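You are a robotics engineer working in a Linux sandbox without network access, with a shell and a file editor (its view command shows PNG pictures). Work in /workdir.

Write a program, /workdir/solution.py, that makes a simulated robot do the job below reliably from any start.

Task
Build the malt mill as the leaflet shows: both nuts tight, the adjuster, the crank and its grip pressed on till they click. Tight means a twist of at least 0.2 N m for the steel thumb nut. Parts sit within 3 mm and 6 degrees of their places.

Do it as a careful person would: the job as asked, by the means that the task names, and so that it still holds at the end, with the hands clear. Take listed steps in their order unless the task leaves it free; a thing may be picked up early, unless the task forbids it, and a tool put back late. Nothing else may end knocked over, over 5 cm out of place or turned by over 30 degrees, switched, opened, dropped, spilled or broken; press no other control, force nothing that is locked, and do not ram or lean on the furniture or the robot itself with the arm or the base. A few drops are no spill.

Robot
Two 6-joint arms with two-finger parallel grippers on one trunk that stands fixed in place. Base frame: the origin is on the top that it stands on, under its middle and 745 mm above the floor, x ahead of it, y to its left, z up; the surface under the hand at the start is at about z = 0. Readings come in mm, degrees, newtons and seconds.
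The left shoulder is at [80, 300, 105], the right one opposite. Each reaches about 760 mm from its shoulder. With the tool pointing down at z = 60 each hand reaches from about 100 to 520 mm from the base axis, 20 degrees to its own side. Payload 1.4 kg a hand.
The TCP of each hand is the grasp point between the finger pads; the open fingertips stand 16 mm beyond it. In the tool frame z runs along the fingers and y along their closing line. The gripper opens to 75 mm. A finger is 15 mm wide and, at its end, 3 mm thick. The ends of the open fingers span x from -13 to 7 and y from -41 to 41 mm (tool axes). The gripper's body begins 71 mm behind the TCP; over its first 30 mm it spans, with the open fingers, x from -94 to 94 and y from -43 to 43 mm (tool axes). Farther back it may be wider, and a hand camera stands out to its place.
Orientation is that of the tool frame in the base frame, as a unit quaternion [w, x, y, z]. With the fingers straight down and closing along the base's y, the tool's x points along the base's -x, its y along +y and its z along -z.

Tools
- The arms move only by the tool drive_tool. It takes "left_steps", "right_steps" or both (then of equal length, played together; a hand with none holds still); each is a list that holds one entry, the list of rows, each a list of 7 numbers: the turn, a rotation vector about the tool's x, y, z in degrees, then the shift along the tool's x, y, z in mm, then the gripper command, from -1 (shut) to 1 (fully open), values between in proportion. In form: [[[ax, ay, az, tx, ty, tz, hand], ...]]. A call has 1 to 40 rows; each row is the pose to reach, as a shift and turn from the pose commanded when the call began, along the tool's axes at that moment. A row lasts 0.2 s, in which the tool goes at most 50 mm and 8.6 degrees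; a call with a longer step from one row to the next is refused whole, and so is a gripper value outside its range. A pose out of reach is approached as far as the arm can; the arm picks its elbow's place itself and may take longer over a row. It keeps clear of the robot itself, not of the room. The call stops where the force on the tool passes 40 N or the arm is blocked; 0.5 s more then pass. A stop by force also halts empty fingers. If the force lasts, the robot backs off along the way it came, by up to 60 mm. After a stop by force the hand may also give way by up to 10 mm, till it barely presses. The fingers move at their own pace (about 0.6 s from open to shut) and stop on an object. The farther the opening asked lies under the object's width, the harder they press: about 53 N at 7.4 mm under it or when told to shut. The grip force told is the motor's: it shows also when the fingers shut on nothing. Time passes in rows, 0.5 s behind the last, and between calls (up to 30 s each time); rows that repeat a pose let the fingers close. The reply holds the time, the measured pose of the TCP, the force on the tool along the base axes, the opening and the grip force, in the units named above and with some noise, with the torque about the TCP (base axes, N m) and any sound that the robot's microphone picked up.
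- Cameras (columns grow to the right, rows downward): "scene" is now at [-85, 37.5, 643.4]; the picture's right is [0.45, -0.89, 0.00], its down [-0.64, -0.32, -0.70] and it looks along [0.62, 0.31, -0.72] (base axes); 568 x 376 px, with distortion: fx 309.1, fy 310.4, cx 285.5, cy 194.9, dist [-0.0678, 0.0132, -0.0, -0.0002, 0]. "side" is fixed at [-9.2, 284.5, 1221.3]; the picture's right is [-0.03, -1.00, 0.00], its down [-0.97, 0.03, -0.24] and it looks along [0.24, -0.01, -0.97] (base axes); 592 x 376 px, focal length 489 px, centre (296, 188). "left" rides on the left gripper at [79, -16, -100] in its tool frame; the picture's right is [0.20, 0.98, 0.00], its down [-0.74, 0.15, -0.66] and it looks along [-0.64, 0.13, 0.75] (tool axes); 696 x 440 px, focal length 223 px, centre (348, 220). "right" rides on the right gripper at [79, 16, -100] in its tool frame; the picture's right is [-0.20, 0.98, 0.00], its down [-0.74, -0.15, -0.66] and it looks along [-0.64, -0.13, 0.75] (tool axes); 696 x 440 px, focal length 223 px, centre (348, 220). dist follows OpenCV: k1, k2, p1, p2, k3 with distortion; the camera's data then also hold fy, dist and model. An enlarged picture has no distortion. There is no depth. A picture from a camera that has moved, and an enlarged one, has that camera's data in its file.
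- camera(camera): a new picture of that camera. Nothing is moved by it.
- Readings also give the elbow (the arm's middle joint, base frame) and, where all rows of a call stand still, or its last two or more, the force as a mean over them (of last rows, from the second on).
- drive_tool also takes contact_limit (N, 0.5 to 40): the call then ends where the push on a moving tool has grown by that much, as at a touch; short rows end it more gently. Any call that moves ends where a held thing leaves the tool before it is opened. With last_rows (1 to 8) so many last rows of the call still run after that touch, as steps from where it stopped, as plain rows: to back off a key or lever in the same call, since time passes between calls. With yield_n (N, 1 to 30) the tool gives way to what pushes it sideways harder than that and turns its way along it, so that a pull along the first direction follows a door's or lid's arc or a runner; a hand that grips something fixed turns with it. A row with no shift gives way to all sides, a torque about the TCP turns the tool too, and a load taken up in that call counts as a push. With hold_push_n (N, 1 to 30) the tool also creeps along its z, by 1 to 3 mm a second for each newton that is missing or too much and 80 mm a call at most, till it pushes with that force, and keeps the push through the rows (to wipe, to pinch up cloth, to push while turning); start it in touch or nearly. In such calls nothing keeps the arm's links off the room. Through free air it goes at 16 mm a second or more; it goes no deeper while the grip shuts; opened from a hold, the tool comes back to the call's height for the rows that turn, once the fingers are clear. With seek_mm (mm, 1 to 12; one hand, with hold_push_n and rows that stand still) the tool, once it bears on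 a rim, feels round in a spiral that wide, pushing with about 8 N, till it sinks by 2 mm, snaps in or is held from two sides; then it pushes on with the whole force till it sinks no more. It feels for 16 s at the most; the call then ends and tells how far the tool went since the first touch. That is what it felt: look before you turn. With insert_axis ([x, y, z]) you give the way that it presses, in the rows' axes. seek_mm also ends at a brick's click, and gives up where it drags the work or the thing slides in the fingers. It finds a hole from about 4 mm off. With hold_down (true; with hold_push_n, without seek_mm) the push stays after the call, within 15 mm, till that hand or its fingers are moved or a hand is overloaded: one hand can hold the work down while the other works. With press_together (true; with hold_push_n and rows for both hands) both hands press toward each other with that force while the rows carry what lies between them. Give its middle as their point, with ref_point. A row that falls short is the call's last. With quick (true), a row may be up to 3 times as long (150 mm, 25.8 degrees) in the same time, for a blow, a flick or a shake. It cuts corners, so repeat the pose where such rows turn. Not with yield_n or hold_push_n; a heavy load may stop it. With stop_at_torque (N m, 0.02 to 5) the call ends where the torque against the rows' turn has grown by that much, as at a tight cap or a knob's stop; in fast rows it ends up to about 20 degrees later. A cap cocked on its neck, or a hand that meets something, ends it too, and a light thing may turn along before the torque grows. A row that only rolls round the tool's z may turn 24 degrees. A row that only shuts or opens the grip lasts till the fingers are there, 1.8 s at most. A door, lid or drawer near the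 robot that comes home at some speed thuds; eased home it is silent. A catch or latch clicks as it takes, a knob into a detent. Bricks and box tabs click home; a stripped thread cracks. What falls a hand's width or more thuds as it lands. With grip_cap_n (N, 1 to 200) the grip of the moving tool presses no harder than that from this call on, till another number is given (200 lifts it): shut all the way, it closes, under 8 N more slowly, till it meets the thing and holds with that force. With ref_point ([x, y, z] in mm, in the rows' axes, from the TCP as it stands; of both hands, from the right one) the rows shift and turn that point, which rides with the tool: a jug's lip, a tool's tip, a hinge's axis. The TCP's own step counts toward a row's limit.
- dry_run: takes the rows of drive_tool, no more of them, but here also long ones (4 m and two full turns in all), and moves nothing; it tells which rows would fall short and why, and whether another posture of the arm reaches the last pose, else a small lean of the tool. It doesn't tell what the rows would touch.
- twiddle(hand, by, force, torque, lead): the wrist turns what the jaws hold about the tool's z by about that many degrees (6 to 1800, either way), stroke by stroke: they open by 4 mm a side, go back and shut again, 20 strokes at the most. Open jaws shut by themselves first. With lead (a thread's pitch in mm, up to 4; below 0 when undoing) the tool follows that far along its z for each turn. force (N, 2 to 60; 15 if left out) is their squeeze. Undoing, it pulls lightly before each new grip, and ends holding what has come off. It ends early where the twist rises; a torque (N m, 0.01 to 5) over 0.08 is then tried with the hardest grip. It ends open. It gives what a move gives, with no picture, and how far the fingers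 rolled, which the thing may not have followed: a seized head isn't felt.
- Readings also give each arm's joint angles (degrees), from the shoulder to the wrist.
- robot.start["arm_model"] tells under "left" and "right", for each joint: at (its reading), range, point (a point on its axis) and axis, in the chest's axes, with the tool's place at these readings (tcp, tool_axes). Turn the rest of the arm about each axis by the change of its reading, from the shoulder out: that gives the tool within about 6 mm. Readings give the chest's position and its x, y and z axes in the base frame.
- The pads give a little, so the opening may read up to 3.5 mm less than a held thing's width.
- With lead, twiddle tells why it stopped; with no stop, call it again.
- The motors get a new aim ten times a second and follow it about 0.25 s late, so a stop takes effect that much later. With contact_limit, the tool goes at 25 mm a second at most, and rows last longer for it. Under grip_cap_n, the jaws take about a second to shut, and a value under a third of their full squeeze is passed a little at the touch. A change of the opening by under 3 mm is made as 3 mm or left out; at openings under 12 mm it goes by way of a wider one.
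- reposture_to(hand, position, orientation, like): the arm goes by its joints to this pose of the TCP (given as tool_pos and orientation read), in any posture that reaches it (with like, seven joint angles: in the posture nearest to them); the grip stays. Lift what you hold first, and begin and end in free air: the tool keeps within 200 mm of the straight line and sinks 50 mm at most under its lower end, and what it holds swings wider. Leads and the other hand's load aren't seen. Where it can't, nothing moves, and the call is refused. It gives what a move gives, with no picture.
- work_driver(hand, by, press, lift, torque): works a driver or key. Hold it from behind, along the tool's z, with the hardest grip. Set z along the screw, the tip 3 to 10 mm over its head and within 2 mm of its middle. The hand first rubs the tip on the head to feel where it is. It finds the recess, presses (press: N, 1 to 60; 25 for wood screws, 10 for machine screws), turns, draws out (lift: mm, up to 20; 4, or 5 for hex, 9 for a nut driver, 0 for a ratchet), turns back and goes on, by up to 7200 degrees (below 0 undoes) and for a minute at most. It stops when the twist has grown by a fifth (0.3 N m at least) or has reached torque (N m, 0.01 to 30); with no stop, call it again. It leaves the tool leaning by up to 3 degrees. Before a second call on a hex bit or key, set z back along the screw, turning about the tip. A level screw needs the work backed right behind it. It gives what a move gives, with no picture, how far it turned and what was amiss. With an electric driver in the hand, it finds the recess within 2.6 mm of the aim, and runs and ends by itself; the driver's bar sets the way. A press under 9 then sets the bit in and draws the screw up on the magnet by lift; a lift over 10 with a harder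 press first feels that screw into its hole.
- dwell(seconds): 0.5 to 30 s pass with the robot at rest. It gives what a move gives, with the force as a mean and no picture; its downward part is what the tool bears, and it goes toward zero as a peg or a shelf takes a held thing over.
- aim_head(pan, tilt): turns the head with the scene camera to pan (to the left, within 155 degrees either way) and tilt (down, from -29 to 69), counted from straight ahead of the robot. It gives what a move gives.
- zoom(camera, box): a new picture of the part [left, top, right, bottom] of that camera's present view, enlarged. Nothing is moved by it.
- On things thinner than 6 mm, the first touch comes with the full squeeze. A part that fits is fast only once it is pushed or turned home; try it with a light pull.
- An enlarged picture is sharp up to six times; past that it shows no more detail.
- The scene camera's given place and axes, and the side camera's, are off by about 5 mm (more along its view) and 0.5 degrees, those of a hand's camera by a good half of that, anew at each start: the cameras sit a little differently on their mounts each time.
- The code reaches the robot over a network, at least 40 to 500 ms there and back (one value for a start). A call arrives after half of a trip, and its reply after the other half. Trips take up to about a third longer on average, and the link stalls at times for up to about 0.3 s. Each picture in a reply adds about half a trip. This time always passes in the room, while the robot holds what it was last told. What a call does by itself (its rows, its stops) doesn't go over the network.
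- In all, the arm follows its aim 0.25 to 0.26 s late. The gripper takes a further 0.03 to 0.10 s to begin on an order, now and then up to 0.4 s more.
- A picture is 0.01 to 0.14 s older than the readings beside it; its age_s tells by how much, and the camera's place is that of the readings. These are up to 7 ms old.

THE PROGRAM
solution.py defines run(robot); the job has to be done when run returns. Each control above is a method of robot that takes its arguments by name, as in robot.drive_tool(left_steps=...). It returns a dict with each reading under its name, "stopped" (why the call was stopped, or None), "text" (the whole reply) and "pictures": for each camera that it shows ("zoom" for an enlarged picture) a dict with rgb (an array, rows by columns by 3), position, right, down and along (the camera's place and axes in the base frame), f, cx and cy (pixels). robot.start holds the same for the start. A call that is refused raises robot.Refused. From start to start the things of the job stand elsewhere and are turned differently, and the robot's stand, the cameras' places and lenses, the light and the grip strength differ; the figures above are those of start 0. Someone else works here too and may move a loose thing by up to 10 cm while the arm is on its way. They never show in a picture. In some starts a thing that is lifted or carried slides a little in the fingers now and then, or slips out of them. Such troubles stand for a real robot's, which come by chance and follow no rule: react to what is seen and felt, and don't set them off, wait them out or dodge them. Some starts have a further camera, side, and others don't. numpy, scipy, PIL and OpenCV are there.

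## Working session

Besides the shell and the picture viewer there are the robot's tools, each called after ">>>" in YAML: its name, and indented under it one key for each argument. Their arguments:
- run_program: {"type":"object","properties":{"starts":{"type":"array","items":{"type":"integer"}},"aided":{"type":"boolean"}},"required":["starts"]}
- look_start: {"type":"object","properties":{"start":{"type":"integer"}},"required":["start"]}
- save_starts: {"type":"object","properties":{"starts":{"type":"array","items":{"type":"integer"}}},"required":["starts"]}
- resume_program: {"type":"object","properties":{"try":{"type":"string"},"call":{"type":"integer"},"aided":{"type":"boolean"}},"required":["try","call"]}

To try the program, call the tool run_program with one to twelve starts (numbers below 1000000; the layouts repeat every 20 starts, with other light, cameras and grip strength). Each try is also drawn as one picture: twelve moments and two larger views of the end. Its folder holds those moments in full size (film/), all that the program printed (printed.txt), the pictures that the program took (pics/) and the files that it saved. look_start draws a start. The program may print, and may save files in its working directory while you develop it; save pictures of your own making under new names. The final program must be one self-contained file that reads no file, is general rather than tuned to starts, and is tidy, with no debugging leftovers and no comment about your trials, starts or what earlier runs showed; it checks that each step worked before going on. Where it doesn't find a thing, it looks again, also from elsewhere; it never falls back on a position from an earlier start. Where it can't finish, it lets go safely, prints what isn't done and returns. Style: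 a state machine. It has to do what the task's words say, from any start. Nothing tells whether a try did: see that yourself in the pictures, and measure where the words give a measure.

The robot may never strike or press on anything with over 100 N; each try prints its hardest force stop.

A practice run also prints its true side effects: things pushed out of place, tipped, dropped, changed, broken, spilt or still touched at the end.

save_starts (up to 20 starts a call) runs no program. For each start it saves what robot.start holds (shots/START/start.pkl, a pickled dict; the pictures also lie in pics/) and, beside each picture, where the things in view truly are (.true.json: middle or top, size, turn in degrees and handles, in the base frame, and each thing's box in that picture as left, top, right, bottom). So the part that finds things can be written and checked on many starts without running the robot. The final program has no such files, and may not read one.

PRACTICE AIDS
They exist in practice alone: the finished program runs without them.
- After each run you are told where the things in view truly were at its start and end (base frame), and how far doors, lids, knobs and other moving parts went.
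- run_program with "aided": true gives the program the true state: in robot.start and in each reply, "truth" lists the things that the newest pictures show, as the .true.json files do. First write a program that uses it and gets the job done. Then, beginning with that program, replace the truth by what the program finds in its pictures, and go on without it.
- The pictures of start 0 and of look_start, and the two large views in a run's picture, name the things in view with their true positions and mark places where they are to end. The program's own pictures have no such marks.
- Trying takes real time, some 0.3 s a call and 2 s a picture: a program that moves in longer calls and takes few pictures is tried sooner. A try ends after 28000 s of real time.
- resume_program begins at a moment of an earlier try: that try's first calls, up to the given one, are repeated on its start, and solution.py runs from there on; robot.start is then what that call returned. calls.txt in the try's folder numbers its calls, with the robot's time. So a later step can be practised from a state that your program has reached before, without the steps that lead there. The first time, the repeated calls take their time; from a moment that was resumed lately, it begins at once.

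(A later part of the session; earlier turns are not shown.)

```bash
cd /workdir; cat src/g_room.py src/h_arm.py src/i_eye.py
```

```text
# ---------------------------------------------------------------- keeping clear of things

def finger_balls():
    """Balls (x, y, z, radius) that fill a finger whose inner face is y = 0."""
    balls = []
    for z in (14.5, 10, 5, -1, -8, -16, -25, -35, -47, -60):
        radius = np.interp(-z, [-14.5, 0, 20, 35, 50], [1.5, 2.8, 5, 8, 13])
        back = np.interp(-z, [-16, 0, 20, 35, 60], [-6, -18, -32, -55, -95]) + radius
        count = int((7.5 - radius - back) / max(4.5, 1.5 * radius)) + 2
        balls += [(x, radius, z, radius) for x in np.linspace(back, 7.5 - radius, count)]
    return np.array(balls)


FINGER_BALLS = finger_balls()
HAND_BALLS = np.array(
    [(x, y, -81, 13) for x in np.linspace(-86, -2, 6) for y in np.linspace(-34, 34, 5)]
    + [(-44, 0, -105, 35), (-44, 0, -130, 35), (-86, 0, -103, 24), (-44, 0, -166, 46), (87, -17, -110, 22)]
    + [(*point, 12) for point in np.linspace((-5, -2, -127), (70, -15, -109), 6)])
WRIST_BALLS = np.array([(50, 0, -74, 36), (73, 0, -74, 38), (45, 0, -30, 36)])
FOREARM_BALLS = np.array([(245, 0, 60, 50), (195, 0, 60, 40), (145, 0, 60, 40), (95, 0, 60, 40), (0, 0, 0, 55)])
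SHOULDER = Shape().lathe([(44, -105), (44, -45), (62, -45), (62, 0)]).box((0, 0, -98), (80, 204, 14))
UPPER_LINK = Shape().lathe([(46, -30), (46, UPPER_ARM)])
FAR = 40.0


def balls_around(shape):
    """Balls (x, y, z, radius) that roughly fill a shape."""
    balls = []
    for solid in shape.solids:
        radius = max(solid.half[0] if solid.is_round else solid.half.min(), 4)
        spans = np.maximum(solid.half - radius / 2, 0) * [not solid.is_round, not solid.is_round, 1]
        offsets = np.stack(grid(*[np.linspace(-span, span, int(2 * span / max(radius, 12)) + 1 + (span > 4))
                                  if span > 4 else [0] for span in spans]), 1)
        balls += [(*point, 1.15 * radius) for point in solid.centre + offsets]
    return np.array(balls)


class Room:
    """The things that the arm and what it holds must keep clear of."""

    def __init__(self):
        self.calibration, self.things, self.held = Calibration(), [], None
        self.random = np.random.default_rng(0)
        self.dislike = np.zeros((3, 3))  # weighs the tool's axes at random, so that a failed plan is not made again

    def without(self, part):
        return [thing for thing in self.things if thing is not part]

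    def balls(self, joints, opening, held):
        """The centres of the balls around the hand, its load and the forearm in each posture, and their radii."""
        shoulder, elbow, knuckle, _, tool = [self.calibration.foot @ frame for frame in link_frames(joints)]
        finger = FINGER_BALLS + [0, opening / 2, 0, 0]
        hand = [finger, finger * [1, -1, 1, 1], HAND_BALLS]
        if held:
            load = balls_around(held.kind.shape)
            hand.append(np.c_[apply(held.frame, load[:, :3]), load[:, 3]])
        hand = np.concatenate(hand)
        links = (tool, hand), (knuckle, WRIST_BALLS), (elbow, FOREARM_BALLS)
        centres = np.concatenate([apply(frame, balls[:, :3]) for frame, balls in links], 1)
        return centres, np.concatenate([balls[:, 3] for _, balls in links]), shoulder

    def gaps(self, joints, opening, held=None, things=None):
        """The least gap to the table, to the arm itself and to each thing, for each posture."""
        centres, radii, shoulder = self.balls(joints, opening, held)
        hand, hand_radii = centres[:, :-len(FOREARM_BALLS)], radii[:-len(FOREARM_BALLS)]
        gaps = [(centres[..., 2] - radii).min(1)]
        for shape, local in ((SHOULDER, hand - ARM_FOOT), (UPPER_LINK, apply(inverse(shoulder), hand))):
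            gaps.append((shape.distance(local) - hand_radii).min(1))
        lowest, highest = (centres - radii[:, None]).min(1) - FAR, (centres + radii[:, None]).max(1) + FAR
        for thing in self.things if things is None else things:
            corners, gap = thing.corners(), np.full(len(joints), FAR)
            near = np.all((lowest < corners.max(0)) & (highest > corners.min(0)), 1)
            if near.any():
                gap[near] = (thing.kind.shape.distance(apply(inverse(thing.frame), centres[near])) - radii).min(1)
            gaps.append(gap)
        return np.minimum(np.stack(gaps, 1), FAR)

    def clearance(self, joints, opening):
        return self.gaps(joints, opening, self.held).min(1)

    def way_out(self, tool, opening):
        """The postures along the best straight way from a tight pose of the tool into free space."""
        ways = [UP] + list(unit(apply(spins(45), [1, 0, 1]))) + list(unit(apply(spins(45), [1, 0, 0.2])))
        if not self.held:
            ways = [backing_way(tool), -tool[:3, 2]] + [unit(way - tool[:3, 1] * (way @ tool[:3, 1])) for way in ways]
        options, steps = [], np.arange(0, 121, 4.0)
        for rank, way in enumerate(ways):
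            path = self.calibration.solve(shift(np.outer(steps, way)) @ tool)
            path = path[:max(np.argmin(np.r_[joint_room(path - self.calibration.errors[0]), -1] > 0), 1)]
            gaps = self.gaps(path, opening, self.held)
            closer = np.cumsum(np.maximum(np.minimum(gaps[0], 3) - gaps, 0).sum(1))
            costs = 5 * closer + 2 * np.maximum(14 - gaps.min(1), 0) + 0.1 * np.abs(steps[:len(path)] - 32) + min(rank, 2)
            options.append((costs.min(), path[:costs.argmin() + 1]))
        path = min(options, key=lambda option: option[0])[1]
        return np.concatenate([path[:1], path])

    def route(self, start, goal, opening):
        """A fine chain of postures from start to goal, and the clearance along it."""
        nodes, legs = np.array([start, goal]), {}
        ends = self.clearance(nodes, opening)

        def tightest(a, b):
            if (a, b) not in legs:
                path = np.linspace(nodes[a], nodes[b], int(spans[a, b] / 9) + 2)
                gaps = self.clearance(path, opening)
                excused = (ends - 1 + 0.15 * length(landmarks(path)[:, None] - marks[None, :2]).max(-1)).min(1)
                legs[a, b] = path, gaps, gaps[gaps < excused].min(initial=FAR)
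            return legs[a, b][2]

        for attempt, margin in enumerate((10, 10, 9, 7, 6, 5, 4, 4)):
            marks = landmarks(nodes)
            spans = length(marks[:, None] - marks[None]).max(-1) + 25
            for _ in range(100):
                costs = spans * (1 + spans / 300 * (attempt > 1))
                for (a, b), (_, _, gap) in legs.items():
                    costs[a, b] = np.inf if gap < margin else spans[a, b]
                before = dijkstra(costs, indices=0, return_predecessors=True)[1]
                if before[1] < 0:
                    break
                chain = [1]
                while chain[0]:
                    chain.insert(0, before[chain[0]])
                pairs = list(zip(chain, chain[1:]))
                if all(tightest(a, b) >= margin for a, b in pairs):
                    return [np.concatenate([legs[pair][index] for pair in pairs]) for index in (0, 1)]
            nodes = np.concatenate([nodes, self.waypoints(start, goal, opening, 1 + attempt / 2)] + [
                self.climb(end, opening) for end, gap in zip(nodes, ends) if attempt % 2 and gap < 25])
        raise Trouble("no free way for the arm")

    def waypoints(self, start, goal, opening, width):
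        """Free postures above and around the straight way."""
        share = np.clip(self.random.uniform(-0.6, 1.6, (60, 1)), 0, 1)
        raised = self.random.uniform(0, 1, (60, 1)) * [0, -22, -14, 8, 0, 0] * width ** 0.5
        joints = start + share * (goal - start) + raised + self.random.normal(0, 1, (60, 6)) * [3, 3, 4, 8, 6, 8] * width
        joints = np.clip(joints, WORK_MIN + 5, WORK_MAX - 5)
        return joints[self.clearance(joints, opening) > 15][:16]

    def climb(self, joints, opening):
        """Postures that lead from a tight one up into free space."""
        chain = [joints]
        for _ in range(15):
            steps = self.random.normal([0, -0.7, -0.5, 0.3, 0, 0], [0.5, 1, 1, 1.5, 1.5, 1.5], (40, 6))
            tries = np.clip(chain[-1] + steps, WORK_MIN + 4, WORK_MAX - 4)
            worth = np.minimum(self.clearance(tries, opening), 25) + 0.3 * forward(tries)[:, 2, 3]
            chain.append(tries[worth.argmax()])
        return chain[3::3]


def landmarks(joints):
    """Points that tell how far the hand moves between postures."""
    return apply(forward(joints), [[0, 0, 40], [87, -17, -110], [-95, 0, -80], [-44, 0, -200]])


# ---------------------------------------------------------------- moving the arm

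OPEN, SHUT = 75.0, 0.0


class Arm:
    """Drives the left arm by its true joint angles, making up for its give under a load."""

    def __init__(self, robot, room):
        self.robot, self.room, self.reply = robot, room, robot.start
        self.aim = self.reading = read_joints(robot.start)
        self.bias, self.ways = np.zeros(6), np.zeros(6)
        self.jaws, self.load, self.clicks = OPEN, Load(), 0
        self.target = self.joints

    @property
    def stance(self):
        return Stance(self.reading - BACKLASH * self.ways, sum(joint_torques(self.reading, self.load)))

    @property
    def joints(self):
        return self.room.calibration.joints(self.stance)

    @property
    def tool(self):
        return self.room.calibration.tool(self.joints)

    @property
    def width(self):
        return self.reply["left_grip_width"]

    @property
    def push(self):
        """The upward force on the tool."""
        return self.reply["left_wrist_force"][2]

    @property
    def twist(self):
        """The torque on the tool about the upright through the TCP."""
        return self.reply["left_wrist_torque"][2]

    def call(self, control, **arguments):
        try:
            return getattr(self.robot, control)(**arguments)
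        except self.robot.Refused as refusal:
            raise Trouble(f"the robot refuses: {refusal}") from refusal

    def move(self, control, **arguments):
        self.reply = self.call(control, **arguments)
        self.reading = read_joints(self.reply)
        self.clicks += any(sound in self.reply["text"] for sound in ("click", "snap"))

    def reset(self):
        """Gives the robot a known aim at the place where the arm stands."""
        self.aim = np.clip(self.reading - MOTOR_GIVE * joint_torques(self.reading, self.load)[1],
                           JOINT_MIN + 1, JOINT_MAX - 1)
        tool = forward(self.aim)
        orientation = np.roll(Rotation.from_matrix(tool[:3, :3]).as_quat(), 1)
        self.move("reposture_to", hand="left", position=tool[:3, 3].tolist(), orientation=orientation.tolist())
        self.target, self.bias = self.joints, np.zeros(6)

    def send(self, commands, jaws, quick):
        """Plays motor commands, one or more rows for each."""
        rows, last = [], self.aim
        for command, opening in zip(np.clip(commands, JOINT_MIN + 0.3, JOINT_MAX - 0.3), jaws):
            step = to_twist(inverse(forward(last)) @ forward(command))
            count = int(max(length(step[:3]) / (24 if quick else 7.5), length(step[3:]) / 45)) + 1
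            rows += [(joints, opening) for joints in np.linspace(last, command, count + 1)[1:]]
            last = command
        for first in range(0, len(rows), 40):
            back = inverse(forward(self.aim))
            steps = [[*to_twist(back @ forward(joints)).tolist(), 2 * float(opening) / OPEN - 1]
                     for joints, opening in rows[first:first + 40]]
            self.move("drive_tool", left_steps=[steps], quick=quick)
            self.aim, self.jaws = rows[first + len(steps) - 1]
            if self.reply["stopped"]:
                self.aim, self.target = self.reading, self.joints
                raise Trouble(self.reply["stopped"])

    def play(self, path, load=None, jaws=None, quick=False):
        """Goes through the postures, one for each row, while the load changes evenly to the given one."""
        path, load = np.atleast_2d(path), load or self.load
        if np.isnan(path).any():
            raise Trouble("out of reach")
        for step in np.diff(path, axis=0, prepend=[self.target]):
            self.ways = np.clip(self.ways + 5 * step, -1, 1)
        share = np.linspace(0, 1, len(path) + 1)[1:, None]
        commands = ((1 - share) * self.room.calibration.command(path, self.load)
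                    + share * self.room.calibration.command(path, load))
        self.target, self.load = path[-1], load
        self.send(commands + self.bias, np.broadcast_to(self.jaws if jaws is None else jaws, len(path)), quick)

    def glide(self, path, clearance, fastest=45.0, **changes):
        """Follows a fine chain of postures, the slower the less room there is and the nearer its ends are."""
        steps = length(np.diff(landmarks(path), axis=0)).max(1) + 1e-6
        done = np.cumsum(steps) - steps / 2
        pace = np.minimum(4 + 0.8 * np.maximum(clearance, 0)[1:], 3 + 0.6 * np.minimum(done, steps.sum() - done))
        time = np.r_[0, np.cumsum(steps / np.minimum(pace, fastest))]
        times = np.r_[np.linspace(0, time[-1], int(time[-1]) + 2)[1:], time[-1]]
        self.play(np.stack([np.interp(times, time, angles) for angles in path.T], 1), **changes)

    def travel(self, goal, jaws=None):
        """Goes to a posture by a way that is clear of all things."""
        self.bias = np.zeros(6)
        self.glide(*self.room.route(self.target, goal, max(self.width, jaws or 0)), jaws=jaws)

    def line(self, tool, count):
        """The postures along the straight line from the present target to a pose of the tool."""
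        start = self.room.calibration.tool(self.target)
        twist = offset_from(tool, start)
        path = self.room.calibration.solve(np.array([nudge(start, twist * share) for share in np.linspace(0, 1, count)]))
        if np.isnan(path).any():
            raise Trouble("out of reach")
        return path

    def slide(self, tool, fastest=12.0, **changes):
        """Goes straight to a pose of the tool."""
        self.glide(self.line(tool, 20), np.full(20, FAR), fastest, **changes)

    def lag(self, point=(0, 0, 0)):
        """How far a point of the tool lies off its target."""
        return apply(self.tool - self.room.calibration.tool(self.target), point)

    def settle(self, point=(0, 0, 0)):
        """Works off what is left between the target and the place that a point of the tool has got to."""
        for _ in range(3):
            if length(self.lag(point)) < 1.1:
                break
            self.bias += 0.6 * (self.target - self.joints)
            self.play([self.target] * 2)

    def set_jaws(self, opening, load=None):
        self.play([self.target] * 3, load, opening)


# ---------------------------------------------------------------- taking pictures

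def take_view(arm, points):
    """An enlarged picture of the hand's camera that takes in the points, taken when the arm has come to rest."""
    calibration = arm.room.calibration
    local = apply(inverse(arm.tool @ calibration.mount), points)
    pixels = np.clip(local[:, :2] / np.maximum(local[:, 2:], 20) * FOCAL + PICTURE / 2, 0, PICTURE)
    half = PICTURE / 2 * np.clip((np.ptp(pixels, axis=0) / PICTURE).max(), 1 / 6, 1)
    middle = np.clip((pixels.min(0) + pixels.max(0)) / 2, half, PICTURE - half)
    box = np.round(np.r_[middle - half, middle + half]).astype(int).tolist()
    for attempt in range(3):
        if attempt:
            arm.move("dwell", seconds=0.5)
        picture = arm.call("zoom", camera="left", box=box)["pictures"]["zoom"]
        axes = Rotation.from_matrix(np.c_[picture["right"], picture["down"], picture["along"]]).as_matrix()
        tool = pose(axes @ CAMERA_MOUNT[:3, :3].T, arm.reply["left_tool_pos"])
        open("still.txt", "a").write("%.2f " % length(offset_from(tool, read_tool(arm.reply))))  # dev
        if length(offset_from(tool, read_tool(arm.reply))) < 0.3:
            break
    arm.reading = backward(tool)
    return View(picture, arm.stance, arm.width).place(calibration)


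def share_in_view(calibration, tools, points, opening):
    """The share of the points that the camera has in its picture, past the gripper, in each pose of the tool."""
    in_tool = apply(inverse(tools), points)
    local = apply(inverse(calibration.mount), in_tool)
    inside = np.all(np.abs(local[..., :2]) * FOCAL < local[..., 2:] * (PICTURE / 2 - 6), -1)
    hidden = gripper_hides(in_tool.reshape(-1, 3), calibration.mount[:3, 3], opening).reshape(inside.shape)
    return (inside & ~hidden).mean(1)


def viewpoints(room, points, distances, tilts, opening, above=0.0):
    """Free postures above a height in which the camera sees the points, and the way from them to the camera in each."""
    def draw(low, high):
        return room.random.uniform(low, high, 8000)

    sight = (shift(points.mean(0)) @ turn(2, draw(0, 360)) @ turn(1, draw(*tilts))
             @ shift(np.outer(draw(*distances), UP)) @ turn(0, 180) @ turn(2, draw(0, 360)))
    tools = sight @ turn(0, draw(-32, 15)) @ turn(1, draw(-42, 42)) @ inverse(room.calibration.mount)
    joints = room.calibration.solve(tools)
    usable = np.flatnonzero(joint_room(joints) > 7)
    if len(usable):
        seen = share_in_view(room.calibration, tools[usable], points, opening)
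        usable = usable[seen >= min(np.quantile(seen, 0.7), 0.95)][:300]
        centres, radii, _ = room.balls(joints[usable], opening, room.held)
        usable = usable[(room.clearance(joints[usable], opening) > 15) & ((centres[..., 2] - radii).min(1) > above)]
    return joints[usable], -sight[usable, :3, 2]


def patch(middle, reach):
    """Points that cover a level disc around the middle."""
    return middle + np.concatenate([apply(spins(30), [reach, 0, 0]), apply(spins(60), [reach / 2, 0, 0])])


def effort(joints, start):
    """How far the hand has to go from the start to each posture."""
    return length(landmarks(joints) - landmarks(start)).max(-1) + 0.5 * np.abs(joints - start).max(-1)


def around(point, reach):
    """The corners of a cube around the point."""
    return point + reach * np.stack(grid(*[(-1, 1)] * 3), 1)
```

```bash
cd /workdir; cat src/j_find.py
```

```text
# ---------------------------------------------------------------- calibrating on the mill's base

def level(place):
    """The pose of the base that stands on the mat at x, y and a heading."""
    return shift([*place[:2], MAT_TOP + MILL_FLOOR]) @ turn(2, place[2])


def laid_flat(view, image, corner, cell, counts):
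    """A view's image laid onto the level plane of the corner, with its columns along x and its rows along y."""
    lens = np.array([[view.focal, 0, view.centre[0]], [0, view.focal, view.centre[1]], [0, 0, 1]])
    to_pixels = lens @ view.camera[:3, :3].T @ np.c_[[cell, 0, 0], [0, cell, 0], corner - view.camera[:3, 3]]
    return cv2.warpPerspective(image, to_pixels, tuple(map(int, counts)), borderValue=[np.nan] * 3,
                               flags=cv2.INTER_LINEAR | cv2.WARP_INVERSE_MAP)


def spot_base(view, middle):
    """The pose of the base, found from its red plate, or None."""
    corner = np.r_[middle[:2] - 300, MAT_TOP + MILL_FLOOR]
    red, green, blue = np.moveaxis(np.nan_to_num(laid_flat(view, view.smooth, corner, 2, (300, 300))), -1, 0)
    mask = (red > 1.12 * green + 8) & (green - blue < 0.45 * (red - green))
    mask = cv2.morphologyEx(mask.astype(np.uint8), cv2.MORPH_OPEN, np.ones((3, 3)))
    fits = []
    for contour in cv2.findContours(mask, cv2.RETR_EXTERNAL, cv2.CHAIN_APPROX_NONE)[0]:
        centre, sides, angle = cv2.minAreaRect(contour)
        if 50 < max(sides) < 110 and 18 < min(sides) < 45:
            angle = (angle + 90 * (sides[1] > sides[0])) % 180
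            guess = level([*corner[:2] + 2 * np.array(centre), angle])
            fits.append(sight_base(view, guess, 18))
    best = max(fits, key=lambda fit: fit.support, default=None)
    return best.frame if best and best.support > 0.45 else None


def sight_base(view, guess, reach):
    """Fits the base to one picture, in which it may lie off the guess by the reach."""
    frame = best_of(BASE.shape, displaced(guess, reach, 3, (-4, -2, 0, 2, 4)), [view], 3)[0]
    frame = refine(BASE.shape, frame, [view], [2, 2, 4, 15, 15, 15], (5, 3.5, 2)).frame
    frame = best_of(BASE.shape, tipped(frame, 7, 0.7), [view], 1.5)[0]
    return refine(BASE.shape, frame, [view], [4, 4, 4, 15, 15, 15], (2, 1.2, 0.8, 0.5, 0.3))


def calibrate(sightings):
    """The calibration and the pose of the base that best explain the sightings: (stance, base as the camera saw it)."""
    stances, seen = zip(*sightings)
    stance = Stance(np.array([s.joints for s in stances]), np.array([s.torques for s in stances]))
    count = len(Calibration.SPREAD)

    def bases(calibration):
        return calibration.tool(calibration.joints(stance)) @ calibration.mount @ np.array(seen)

    def misses(unknowns):
        found, base = bases(Calibration.from_deviations(unknowns[:count])), level(unknowns[count:])
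        turns = Rotation.from_matrix(found[:, :3, :3] @ base[:3, :3].T).as_rotvec(degrees=True)
        errors = np.c_[turns / 0.1, (found[:, :3, 3] - base[:3, 3]) / 0.4].ravel()
        return np.r_[unknowns[:count], errors / (1 + (errors / 3) ** 2) ** 0.25]

    first = bases(Calibration())[0]
    unknowns = least_squares(misses, np.r_[np.zeros(count), first[:2, 3], heading(first[:3, 0])], method="lm").x
    return Calibration.from_deviations(unknowns[:count]), level(unknowns[count:])


def sighting_miss(sighting, calibration, base):
    """How far a sighting puts the base off its pose, in mm at the distance of the camera."""
    stance, seen = sighting
    miss = offset_from(calibration.tool(calibration.joints(stance)) @ calibration.mount @ seen, base)
    return length(miss * [5, 5, 5, 1, 1, 1])


# ---------------------------------------------------------------- finding the loose parts

CELL = 2.0


@dataclass
class Find:
    thing: Thing
    score: float


def ranked(finds):
    return sorted(finds, key=lambda find: -find.score)


def colour_misses(seen, colour):
    """How the seen colours differ from a colour in tint and brightness, each in its usual spread."""
    red, green, blue = np.moveaxis(np.log(np.add(seen, 4) / np.add(colour, 4)), -1, 0)
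    return np.stack([(red - green) / 0.08, (blue - green) / 0.11, green / 0.35], -1)


class Sweep:
    """What several views show together on level planes over an area, apart from the known things."""

    def __init__(self, views, low, high, known, floors):
        self.views, self.low, self.known, self.floors = views, np.array(low[:2]), known, np.array(floors)
        self.counts = np.array([fft.next_fast_len(int(span / CELL)) for span in np.subtract(high, low)[:2]])
        self.images, self.planes = [self.masked(view) for view in views], {}

    def masked(self, view):
        """The view's image, with NaN on the known parts, on what is kept out of, and along the fixtures' edges."""
        shown = view.behind([thing for thing in self.known if thing.kind in PARTS]).shows(view.level_points(0), 0)
        shown &= view.behind([thing for thing in self.known if thing.is_block]).shows(view.level_points(45), 0)
        shown = shown.reshape(-1, len(np.arange(2, view.size[0], 4))).astype(np.float32)
        shown = cv2.resize(shown, tuple(map(int, view.size)))
        for thing in self.known:
            if thing.kind in (BENCH, BASE):
                for pixel in view.outline(thing.kind.shape, thing.frame, 1.5)[1]:
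                    cv2.circle(shown, tuple(map(int, np.round(pixel))), 2, 0, -1)
        return np.where(shown[..., None] > 0.9, view.smooth, np.nan)

    def plane(self, height):
        """The spectrum of the edges and the colours on the plane at a height."""
        if height not in self.planes:
            edges, weights = np.zeros(self.counts[::-1], np.complex64), np.full(self.counts[::-1], 0.01)
            colours = np.zeros((*weights.shape, 3))
            for view, image in zip(self.views, self.images):
                nadir, above = (view.camera[:2, 3] - self.low) / CELL, (view.camera[2, 3] - height) / CELL
                first, last = [np.clip(nadir + side * 1.2 * above, 0, self.counts).astype(int) for side in (-1, 1)]
                if np.all(last - first > 4):
                    corner = np.r_[self.low + (first - 0.25) * CELL, height]
                    flat = cv2.resize(laid_flat(view, image, corner, CELL / 2, 2 * (last - first)), None, fx=0.5, fy=0.5)
                    seen, window = edge_field(flat, 2 + view.grain), np.s_[first[1]:last[1], first[0]:last[0]]
                    rows, columns = np.ogrid[window]
                    slant = ((columns - nadir[0]) ** 2 + (rows - nadir[1]) ** 2) / above ** 2
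                    weight = np.isfinite(seen) / (1 + slant) ** 6
                    edges[window] += np.nan_to_num(seen) * weight
                    colours[window] += np.nan_to_num(flat) * weight[..., None]
                    weights[window] += weight
            self.planes[height] = (fft.fft2((edges / weights).astype(np.complex64)),
                                   np.uint8(colours / np.maximum(weights - 0.01, 1e-6)[..., None]))
        return self.planes[height]

    def hunches(self, kind):
        """The poses in which the part, as seen from above, fits the edges and the colours best."""
        found = []
        for turns in kind.lies:
            points, ways, face, height = from_above(kind, turns)
            spectra, colours = map(np.array, zip(*[self.plane(4 * round((floor + height) / 4)) for floor in self.floors]))
            best, best_yaw = np.zeros((2, *spectra.shape), np.float32)
            for yaw in [0] if kind.is_round and turns[1] % 180 == 0 else np.arange(0, 360, 650 / kind.shape.size):
                rotation, template = turn(2, yaw)[:2, :2], np.zeros(spectra.shape[1:], np.complex64)
                columns, rows = np.round(points @ rotation.T / CELL).astype(int).T
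                np.add.at(template, (rows, columns), -doubled(ways @ rotation.T) / (len(points) + 15))
                scores = fft.ifft2(spectra * fft.fft2(template).conj()).real
                best_yaw[scores > best] = yaw
                np.maximum(best, scores, out=best)
            peaks = levels, rows, columns = np.nonzero((best == ndimage.maximum_filter(best, (3, 7, 7))) & (best > 0.15))
            places = shift(np.c_[self.low + CELL * np.c_[columns, rows], self.floors[levels]]) @ turn(2, best_yaw[peaks])
            cells = np.clip(np.round((apply(places, face)[..., :2] - self.low) / CELL), 0, self.counts - 1).astype(int)
            seen = np.median(colours[levels[:, None], cells[..., 1], cells[..., 0]], 1)
            scores = best[peaks] - 0.07 * np.maximum(length(colour_misses(seen, kind.colour)) - 1.5, 0)
            resting = kind.resting(turns)
            found += [Find(Thing(kind, places[i] @ resting), scores[i]) for i in np.argsort(-scores)[:200]]
        return ranked(found)


@cache
def from_above(kind, turns):
    """What shows a resting part from above: points and directions of edges, points on its face, their usual height."""
    frame = kind.resting(turns)
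    eye = apply(inverse(frame), 320 * UP)
    points, ways = kind.shape.edges(eye, 1.5, True)
    clear = ~kind.shape.hides(points, eye, -0.05)
    points, ways = apply(frame, points[clear]), ways[clear] @ frame[:3, :3].T
    height = np.median(points[:, 2])
    plain = (np.abs(points[:, 2] - height) < 20) & (np.abs(ways[:, 2]) < 0.8)
    face = apply(frame, kind.shape.skin[~kind.shape.hides(kind.shape.skin, eye)])
    return points[plain, :2], unit(ways[plain, :2]), face[::len(face) // 40 + 1] * [0.9, 0.9, 1], height


def views_of(thing, views, others, count=4):
    """The views that show most of the thing, and largest."""
    middle, points = thing.middle(), thing.skin()[::7]
    views = [view for view in views if np.all(np.abs(view.project(middle) / view.size - 0.5) < 0.5)]
    worth = np.array([view.shows(points).mean() ** 4 / view.mm_per_pixel(middle) for view in views])
    best = np.argsort(-worth)[:count]
    return [views[index].among(others, thing) for index in best if worth[index] > 0.2 * worth.max()]


def off_colour(thing, views):
    """How unlike its kind the body and the tip of the thing are coloured in the views; up to 2 is usual."""
    samples, tip = [view.colours(thing) for view in views], thing.kind.tip
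    start = tip[0] if tip else np.inf
    bodies = [np.median(seen[heights < start], 0) for heights, seen in samples if np.sum(heights < start) > 3]
    tips = [np.quantile(length(colour_misses(seen[heights >= start], tip[1])), 0.25)
            for heights, seen in samples if np.sum(heights >= start) > 3]
    body = length(np.median(colour_misses(bodies, thing.kind.colour), 0)) if bodies else 9.0
    return body, min(tips, default=3.5 if tip else 0.0)


def looks_like_twin(thing, views):
    """From 0 to 1: the long roller shows the yellow band of the short one, or the grip's hole is at its other end."""
    signs = []
    for view in views:
        if thing.kind is LONG_ROLLER:
            heights, seen = view.colours(thing)
            _, green, blue = seen[np.abs(heights - 127.5) < 4].T + 4
            signs += [4 * np.median(np.log(green / blue)) - 1.5] if len(green) > 1 else []
        elif thing.kind is GRIP:
            for end, outward in ((0, -1), (60, 1)):
                face = apply(thing.frame, np.concatenate([apply(spins(60), [radius, 0, end]) for radius in (2, 7)]))
                if angle_between(view.camera[:3, 3] - face[0], outward * thing.frame[:3, 2]) < 72 and view.shows(face).all():
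                    middle, rim = np.median(view.colours_at(face).sum(1).reshape(2, -1), 1) + 10
                    signs.append(outward * (8 * np.log(rim / middle) - 1))
    return np.clip(np.mean(signs), 0, 1) if signs else 0.0


def home_in(thing, views, supports):
    """Fits a resting part that lies within some mm and degrees of its guessed pose; a true one scores above 0.5."""
    kind = thing.kind
    shape, frame = Shape().add(kind.shape, -kind.middle), thing.frame @ shift(kind.middle)
    lean = 5 if abs(frame[2, 2]) < 0.99 or not kind.is_round else 1
    frame = best_of(shape, np.concatenate([displaced(shift(height * UP) @ frame, 4.5, 1.5, (-3, 0, 3))
                                           for height in ((-4, -2, 0) if lean > 1 else (0,))]), views, 2)[0]
    if lean > 1:
        frame = best_of(shape, tipped(frame, 16, 2), views, 2)[0]
    frame = refine(shape, frame, views, [lean, lean, 5, 3, 3, 1.5], (2.0, 1.2, 0.8, 0.5)).frame
    fits = [refine(shape, frame, [view], [0.4, 0.4, 0.4, 1.5, 1.5, 0.5], (1.5, 0.8, 0.5)) for view in views]
    edges = np.average([fit.support + 0.5 * best_of(shape, fit.frame[None], [view], 1)[1] for fit, view in zip(fits, views)],
                       weights=[fit.points + 1 for fit in fits])
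    thing = Thing(kind, frame @ shift(-kind.middle))
    body, tip = off_colour(thing, views)
    return Find(thing, edges - 0.15 * max(body - 2, 0) - np.clip(0.07 * (tip - 2), 0, 0.3)
                - 0.3 * looks_like_twin(thing, views) - np.clip(0.04 * (abs(thing.gap(supports)) - 2), 0, 0.25))


def twins(thing):
    """What the thing is easily mistaken for: the other roller, itself end for end or resting in another way."""
    kind, band = thing.kind, thing.kind.bands[0]
    if kind.shape.size < 45 or kind is CRANK:
        yaw = turn(2, heading(thing.frame[:3, 0]))
        return [Thing(kind, shift(thing.middle() - apply(frame, kind.middle)) @ frame) for turns in kind.lies
                for frame in yaw @ spins(180 if kind is CRANK else 24 if turns[1] % 180 else 360) @ kind.resting(turns)]
    if kind in (TUBE, PLATE):
        return []
    middle = (band.low + band.high) / 2 * UP
    frames = thing.frame, thing.frame @ shift(middle) @ turn(0, 180) @ shift(-middle)
    return [Thing(other, frame) for other in (ROLLERS if kind in ROLLERS else [kind]) for frame in frames
            if other is not kind or frame is not thing.frame]


def glance(thing, views, reach=4.5):
    """The thing moved within the reach to where it agrees best with the views, and how well."""
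    yaws = 3 * np.arange(-(reach // 4), reach // 4 + 1)
    frame = best_of(thing.kind.shape, displaced(thing.frame, reach, 1.5, yaws), views, 2)[0]
    frame, agreement = best_of(thing.kind.shape, displaced(frame, 1.5, 0.75), views, 1)
    return Find(Thing(thing.kind, frame), agreement)


def identify(thing, views, supports):
    """The best fit of a guessed part or of one of its twins."""
    finds = [home_in(thing, views, supports)]
    if finds[0].score > 0.15:
        others = ranked(glance(twin.dropped(supports), views) for twin in twins(finds[0].thing))
        finds += [home_in(other.thing, views, supports) for other in others[:3]]
    return ranked(finds)[0]


def finds_of(kind, tries, sweep, spent):
    """Follows up the best hunches for a kind, except for those near to a spent one."""
    leads, finds = [], []
    for hunch in sweep.hunches(kind):
        if any(other.distance(hunch.thing.middle()) < 4 for other in sweep.known if other.is_block):
            continue
        middle = hunch.thing.middle()
        rests = (Thing(kind, shift(middle) @ spin @ shift(-middle) @ hunch.thing.frame).dropped(sweep.known)
                 for spin in spins(180))
        thing = next((thing for thing in rests if abs(thing.middle() - middle)[2] < 18), None)
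        views = thing and not any(map(thing.resembles, spent)) and views_of(thing, sweep.views, sweep.known)
        if views:
            promise = hunch.score + glance(thing, views).score - 0.1 * max(off_colour(thing, views)[0], 1.5)
            leads.append((promise, thing, views))
        if len(leads) >= 5 * tries:
            break
    for _, thing, views in sorted(leads, key=lambda lead: -lead[0])[:tries]:
        if not any(find.score > 0.85 and find.thing.distance(thing.middle()) < 0 for find in finds):
            finds.append(identify(thing, views, sweep.known))
    return finds


def find_parts(wanted, sweep, spent=(), patience=3):
    """The likeliest parts of the wanted kinds (a list, with repeats) that the sweep shows."""
    finds, parts = [], []
    for kind in dict.fromkeys(wanted):
        finds += finds_of(kind, patience + 2 * wanted.count(kind), sweep, spent)
    for find in ranked(finds):
        thing, solid = find.thing, [thing for thing in sweep.known if not thing.is_block]
        if (find.score > 0.3 and sum(part.thing.kind is thing.kind for part in parts) < wanted.count(thing.kind)
                and not any(map(thing.overlaps, solid + [part.thing for part in parts]))
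                and not any(map(thing.resembles, spent))):
            parts.append(find)
    return parts
```

```bash
cd /workdir; cat src/k_plan.py
```

```text
# ---------------------------------------------------------------- choosing grasps

FINGER_FACE = np.array([[1, 0, 6.5], [0, 1, 16], [-0.85, 0.53, 13.9], [0, -1, 14]])  # a x + b z <= c
LIFT = 25.0
PAD_POINTS = np.array([[0, 0, 13], [-0.5, 0, 10], [-1.5, 0, 6], [-3, 0, 0]])


@dataclass
class Grasp:
    frame: np.ndarray  # the tool in the part's frame
    width: float
    flaw: float


@cache
def grasps_of(kind):
    """The grasps that hold a part, each with a figure for how poorly."""
    grasps = []
    for band in kind.bands:
        heights = np.linspace(band.low + 2, band.high - 2, int(np.sqrt(band.high - band.low)) + 2)
        height, tilt, point, side = grid(heights, np.arange(-180, 180, 10), range(len(PAD_POINTS)),
                                         [0] if kind.is_round else [0, 180])
        frames = turn(2, side) @ shift(np.outer(height, UP)) @ turn(1, 180 + tilt) @ shift(-PAD_POINTS[point])
        along = np.arange(band.low + 0.25, band.high, 0.5)
        touch = np.all(apply(inverse(frames), np.outer(along, UP))[..., ::2] @ FINGER_FACE[:, :2].T < FINGER_FACE[:, 2], -1)
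        chord = touch.sum(1) / 2 + 0.1
        lever = length(apply(band.frame, np.outer(touch @ along / (2 * chord), UP)) - kind.centre)
        flaws = 25 / chord + kind.weight * lever / chord / 3 + 0.15 * np.maximum(PAD_POINTS[point, 2] - 6, 0)
        frames, finger = band.frame @ frames, FINGER_BALLS + [0, band.width / 2 + 0.5, 0, 0]
        balls = np.concatenate([finger, finger * [1, -1, 1, 1], HAND_BALLS + [0, 0, 0, 3], [[*CAMERA_MOUNT[:3, 3], 32]]])
        free = np.all(kind.shape.distance(apply(frames, balls[:, :3])) > balls[:, 3], 1)
        grasps += [Grasp(frames[i], band.width, flaws[i]) for i in np.flatnonzero(free & (chord > 4.5))]
    return grasps


@dataclass
class Spot:
    """Where a part is taken or left: poses that are all as good, its way up from there, and how hard it is pressed.

    Near the top of its way the part may lean (a rotation vector), so that the wrist reaches that high.
    """
    frames: np.ndarray
    rise: float
    push: float = 0.0
    lean: np.ndarray = field(default_factory=lambda: np.zeros(3))

    def lift(self, height):
        """The move that takes the part this far up its way."""
        origin = self.frames[0, :3, 3]
        share = np.clip(1 - 0.32 * (self.rise - height) / max(length(self.lean), 1), 0, 1)
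        return from_twist(np.r_[share * self.lean, origin + height * UP]) @ shift(-origin)


def alike(thing, step=12):
    """The poses in which a part is the same as in its own."""
    kind, frames = thing.kind, thing.frame[None]
    if kind.reversible:
        frames = np.concatenate([frames, frames @ shift(kind.centre) @ turn(0, 180) @ shift(np.negative(kind.centre))])
    turns = spins(step if kind.is_round else 180 if kind is PLATE else 360)
    return (frames[:, None] @ turns).reshape(-1, 4, 4)


def backing_way(tools):
    """The way in which open fingers leave a part: between upwards and backwards, but not sideways."""
    across = tools[..., :3, 1]
    return unit(unit(UP - across * across[..., 2:]) - tools[..., :3, 2])


def strain(calibration, tools, push=0.0):
    """The posture for each pose of the tool, and how awkward it is; infinite where the joints do not get there."""
    joints = calibration.solve(tools)
    room = joint_room(joints - calibration.errors[0])
    if push:
        room[room > 0] = np.minimum(room[room > 0], joint_room(calibration.command(joints[room > 0], Load(push * UP))))
    return joints, np.where(room > 2, 12 / np.maximum(room, 2), np.inf)


def hardships(room, spot, grasps, others, slack):
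    """For each grasp, how hard it is at its best on the spot, and the part's pose for that."""
    tools = spot.frames[None] @ np.array([grasp.frame for grasp in grasps])[:, None]
    stages = [tools, shift(25 * backing_way(tools)) @ tools]
    stages += [spot.lift(height) @ tools for height in np.arange(spot.rise, 10, -20)]
    postures, costs = zip(*[strain(room.calibration, stage, spot.push * (stage is tools)) for stage in stages])
    costs, widths = np.max(costs, 0), np.array([grasp.width for grasp in grasps])
    costs[apply(tools, HAND_BALLS[::4, :3])[..., 2].min(-1) < 12] = np.inf
    worst = np.zeros(costs.shape)
    for joints in postures:
        for width in set(widths):
            rows, columns = np.nonzero(np.isfinite(costs + worst) & (widths == width)[:, None])
            for first in range(0, len(rows), 500):
                some = rows[first:first + 500], columns[first:first + 500]
                gaps = room.gaps(joints[some], width + 2 * slack, things=others).min(1)
                worst[some] = np.maximum(worst[some], np.where(gaps > 0.8, 10 / (np.abs(gaps) + 1), np.inf))
    costs += worst + (spot.push > 15) * 0.3 * length(np.array([grasp.frame[:2, 3] for grasp in grasps]))[:, None]
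    costs += np.maximum(np.sum(tools[..., :3, :3] * room.dislike, (-1, -2)), 0)
    return costs.min(1), spot.frames[costs.argmin(1)]


@dataclass
class Plan:
    """How a part is moved: the grasp, how wide the fingers open, its poses before and after, and its way up."""
    cost: float
    grasp: Grasp
    opening: float
    source: np.ndarray
    target: np.ndarray
    spot: Spot
    rise: float = LIFT


def free_place(room, bench, part):
    """The place on the mat with most room around it, well within the arm's reach."""
    x, y = grid(np.arange(-100, 81, 20), np.arange(-300, 301, 20))
    places = apply(bench.frame, np.c_[x, y, np.full(len(x), MAT_TOP)])
    spaces = [thing.distance(places + 5 * UP) for thing in room.things if thing not in (part, bench)]
    spaces += [length(places - apply(bench.frame, fixture)) - 30 for fixture in (*STANDS, CRANK_REST, (100, 0, MAT_TOP))]
    worth = np.minimum(np.min(spaces, 0), 130) - 0.3 * np.abs(length((places - ARM_FOOT)[:, :2]) - 330)
    return places[worth.argmax()]


def stages_of(room, bench, part):
    """The spots on the mat where a part may be put down."""
    place, kind = free_place(room, bench, part), part.kind
    return [Spot(alike(Thing(kind, shift(place + UP) @ turn(2, yaw) @ kind.resting(turns)), 90), LIFT)
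            for turns in kind.stages for yaw in range(0, 360, 30)]


def anywhere(room, bench, part):
    """All spots on the mat as one."""
    return Spot(np.concatenate([spot.frames for spot in stages_of(room, bench, part)]), LIFT)


def anyhow(room, bench, part):
    """Spots over the mat for a part that keeps its present lean, from touching it to a little above."""
    low = shift([*-part.middle()[:2], -part.skin()[:, 2].min()]) @ part.frame
    return [Spot(shift(free_place(room, bench, part) + height * UP) @ spins(15) @ low, LIFT) for height in (1, 12, 24)]


def plan_move(room, bench, part, goal, rise=LIFT):
    """The first move on a part's easiest way to its goal, which may lead over the mat to grasp it anew, or None."""
    kind, others = part.kind, room.without(part)
    grasps, plans = grasps_of(kind), []
    flaws = np.array([grasp.flaw for grasp in grasps])
    spots = [Spot(alike(part), rise), goal] + stages_of(room, bench, part)
    for slack in (5, 2.5):
        table = []
        for count in (2, len(spots)):
            table += [hardships(room, spot, grasps, others, slack) for spot in spots[len(table):count]]
            costs = np.array([cost for cost, _ in table])
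            moves = costs[:, None] + costs[None] + flaws + 10 / slack
            totals, before = dijkstra(moves.min(-1) + 5 + 2 * kind.weight, indices=1, return_predecessors=True)
            if np.isfinite(totals[0]):
                best, after = moves[0, before[0]].argmin(), before[0]
                plans.append(Plan(totals[0], grasps[best], grasps[best].width + 2 * slack, table[0][1][best],
                                  table[after][1][best], spots[after], rise))
                if totals[0] - 2 * kind.weight < (25 if count == 2 else 55):
                    return plans[-1]
    return min(plans, key=lambda plan: plan.cost, default=None)


def goals_of(step, base):
    """The spots where the hand may leave the part of a step, the best first."""
    seat = Thing(step.kind, base.frame @ shift(np.add(step.seat, step.drop * UP)))
    outward = unit((seat.middle() - ARM_FOOT) * [1, 1, 0])
    return [Spot(alike(seat), step.entry - step.drop + 5, step.push, lean * np.cross(outward, UP)) for lean in step.leans]


STROKE_OPENING, FINGERTIP = 33.0, np.array([0, 0, 16.0])


def plan_strokes(room, nut, seat):
    """The grasp with which a nut can be turned farthest on its way to its seat, and the first and last angle of that."""
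    others, options = room.without(nut), []
    turns = turn(2, np.arange(0, -360, -5))
    for grasp in grasps_of(NUT):
        if grasp.frame[2, 2] < -0.5 and grasp.flaw < 4:
            free = np.ones(len(turns), bool)
            for height in (0, 8):
                joints, costs = strain(room.calibration, seat @ shift(height * UP) @ turns @ grasp.frame)
                free &= costs < 3
                if free.any():
                    free[free] = room.gaps(joints[free], STROKE_OPENING, things=others).min(1) > 3
            reaches = [np.argmin(np.roll(free, -first)) for first in range(len(free))]
            first, reach = -5.0 * np.argmax(reaches), 5.0 * (max(reaches) - 1)
            options.append((reach - 15 * grasp.flaw + room.random.normal(0, 3), grasp, first, first - reach))
    _, grasp, first, last = max(options, key=lambda option: option[0])
    if first - last < 30:
        raise Trouble("no room to turn the nut")
    return grasp, first, last


def plan_poke(room, points):
    """The pose of the tool in which the shut fingertips press best from above on one of the points."""
    point, yaw, tilt = grid(range(len(points)), np.arange(0, 360, 10), np.arange(-60, 61, 5))
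    tools = shift(points[point]) @ turn(2, yaw) @ turn(1, 180 + tilt) @ shift(-FINGERTIP)
    joints, costs = strain(room.calibration, shift(15 * UP) @ tools)
    costs += strain(room.calibration, tools, CLICK_PUSH)[1] + 0.05 * np.abs(tilt)
    usable = np.flatnonzero(np.isfinite(costs))
    gaps = room.gaps(joints[usable], SHUT).min(1)
    if not np.any(gaps > 1):
        raise Trouble("no way to press on the part")
    return tools[usable[np.argmin(costs[usable] + 30 / np.maximum(gaps, 0.1))]]
```

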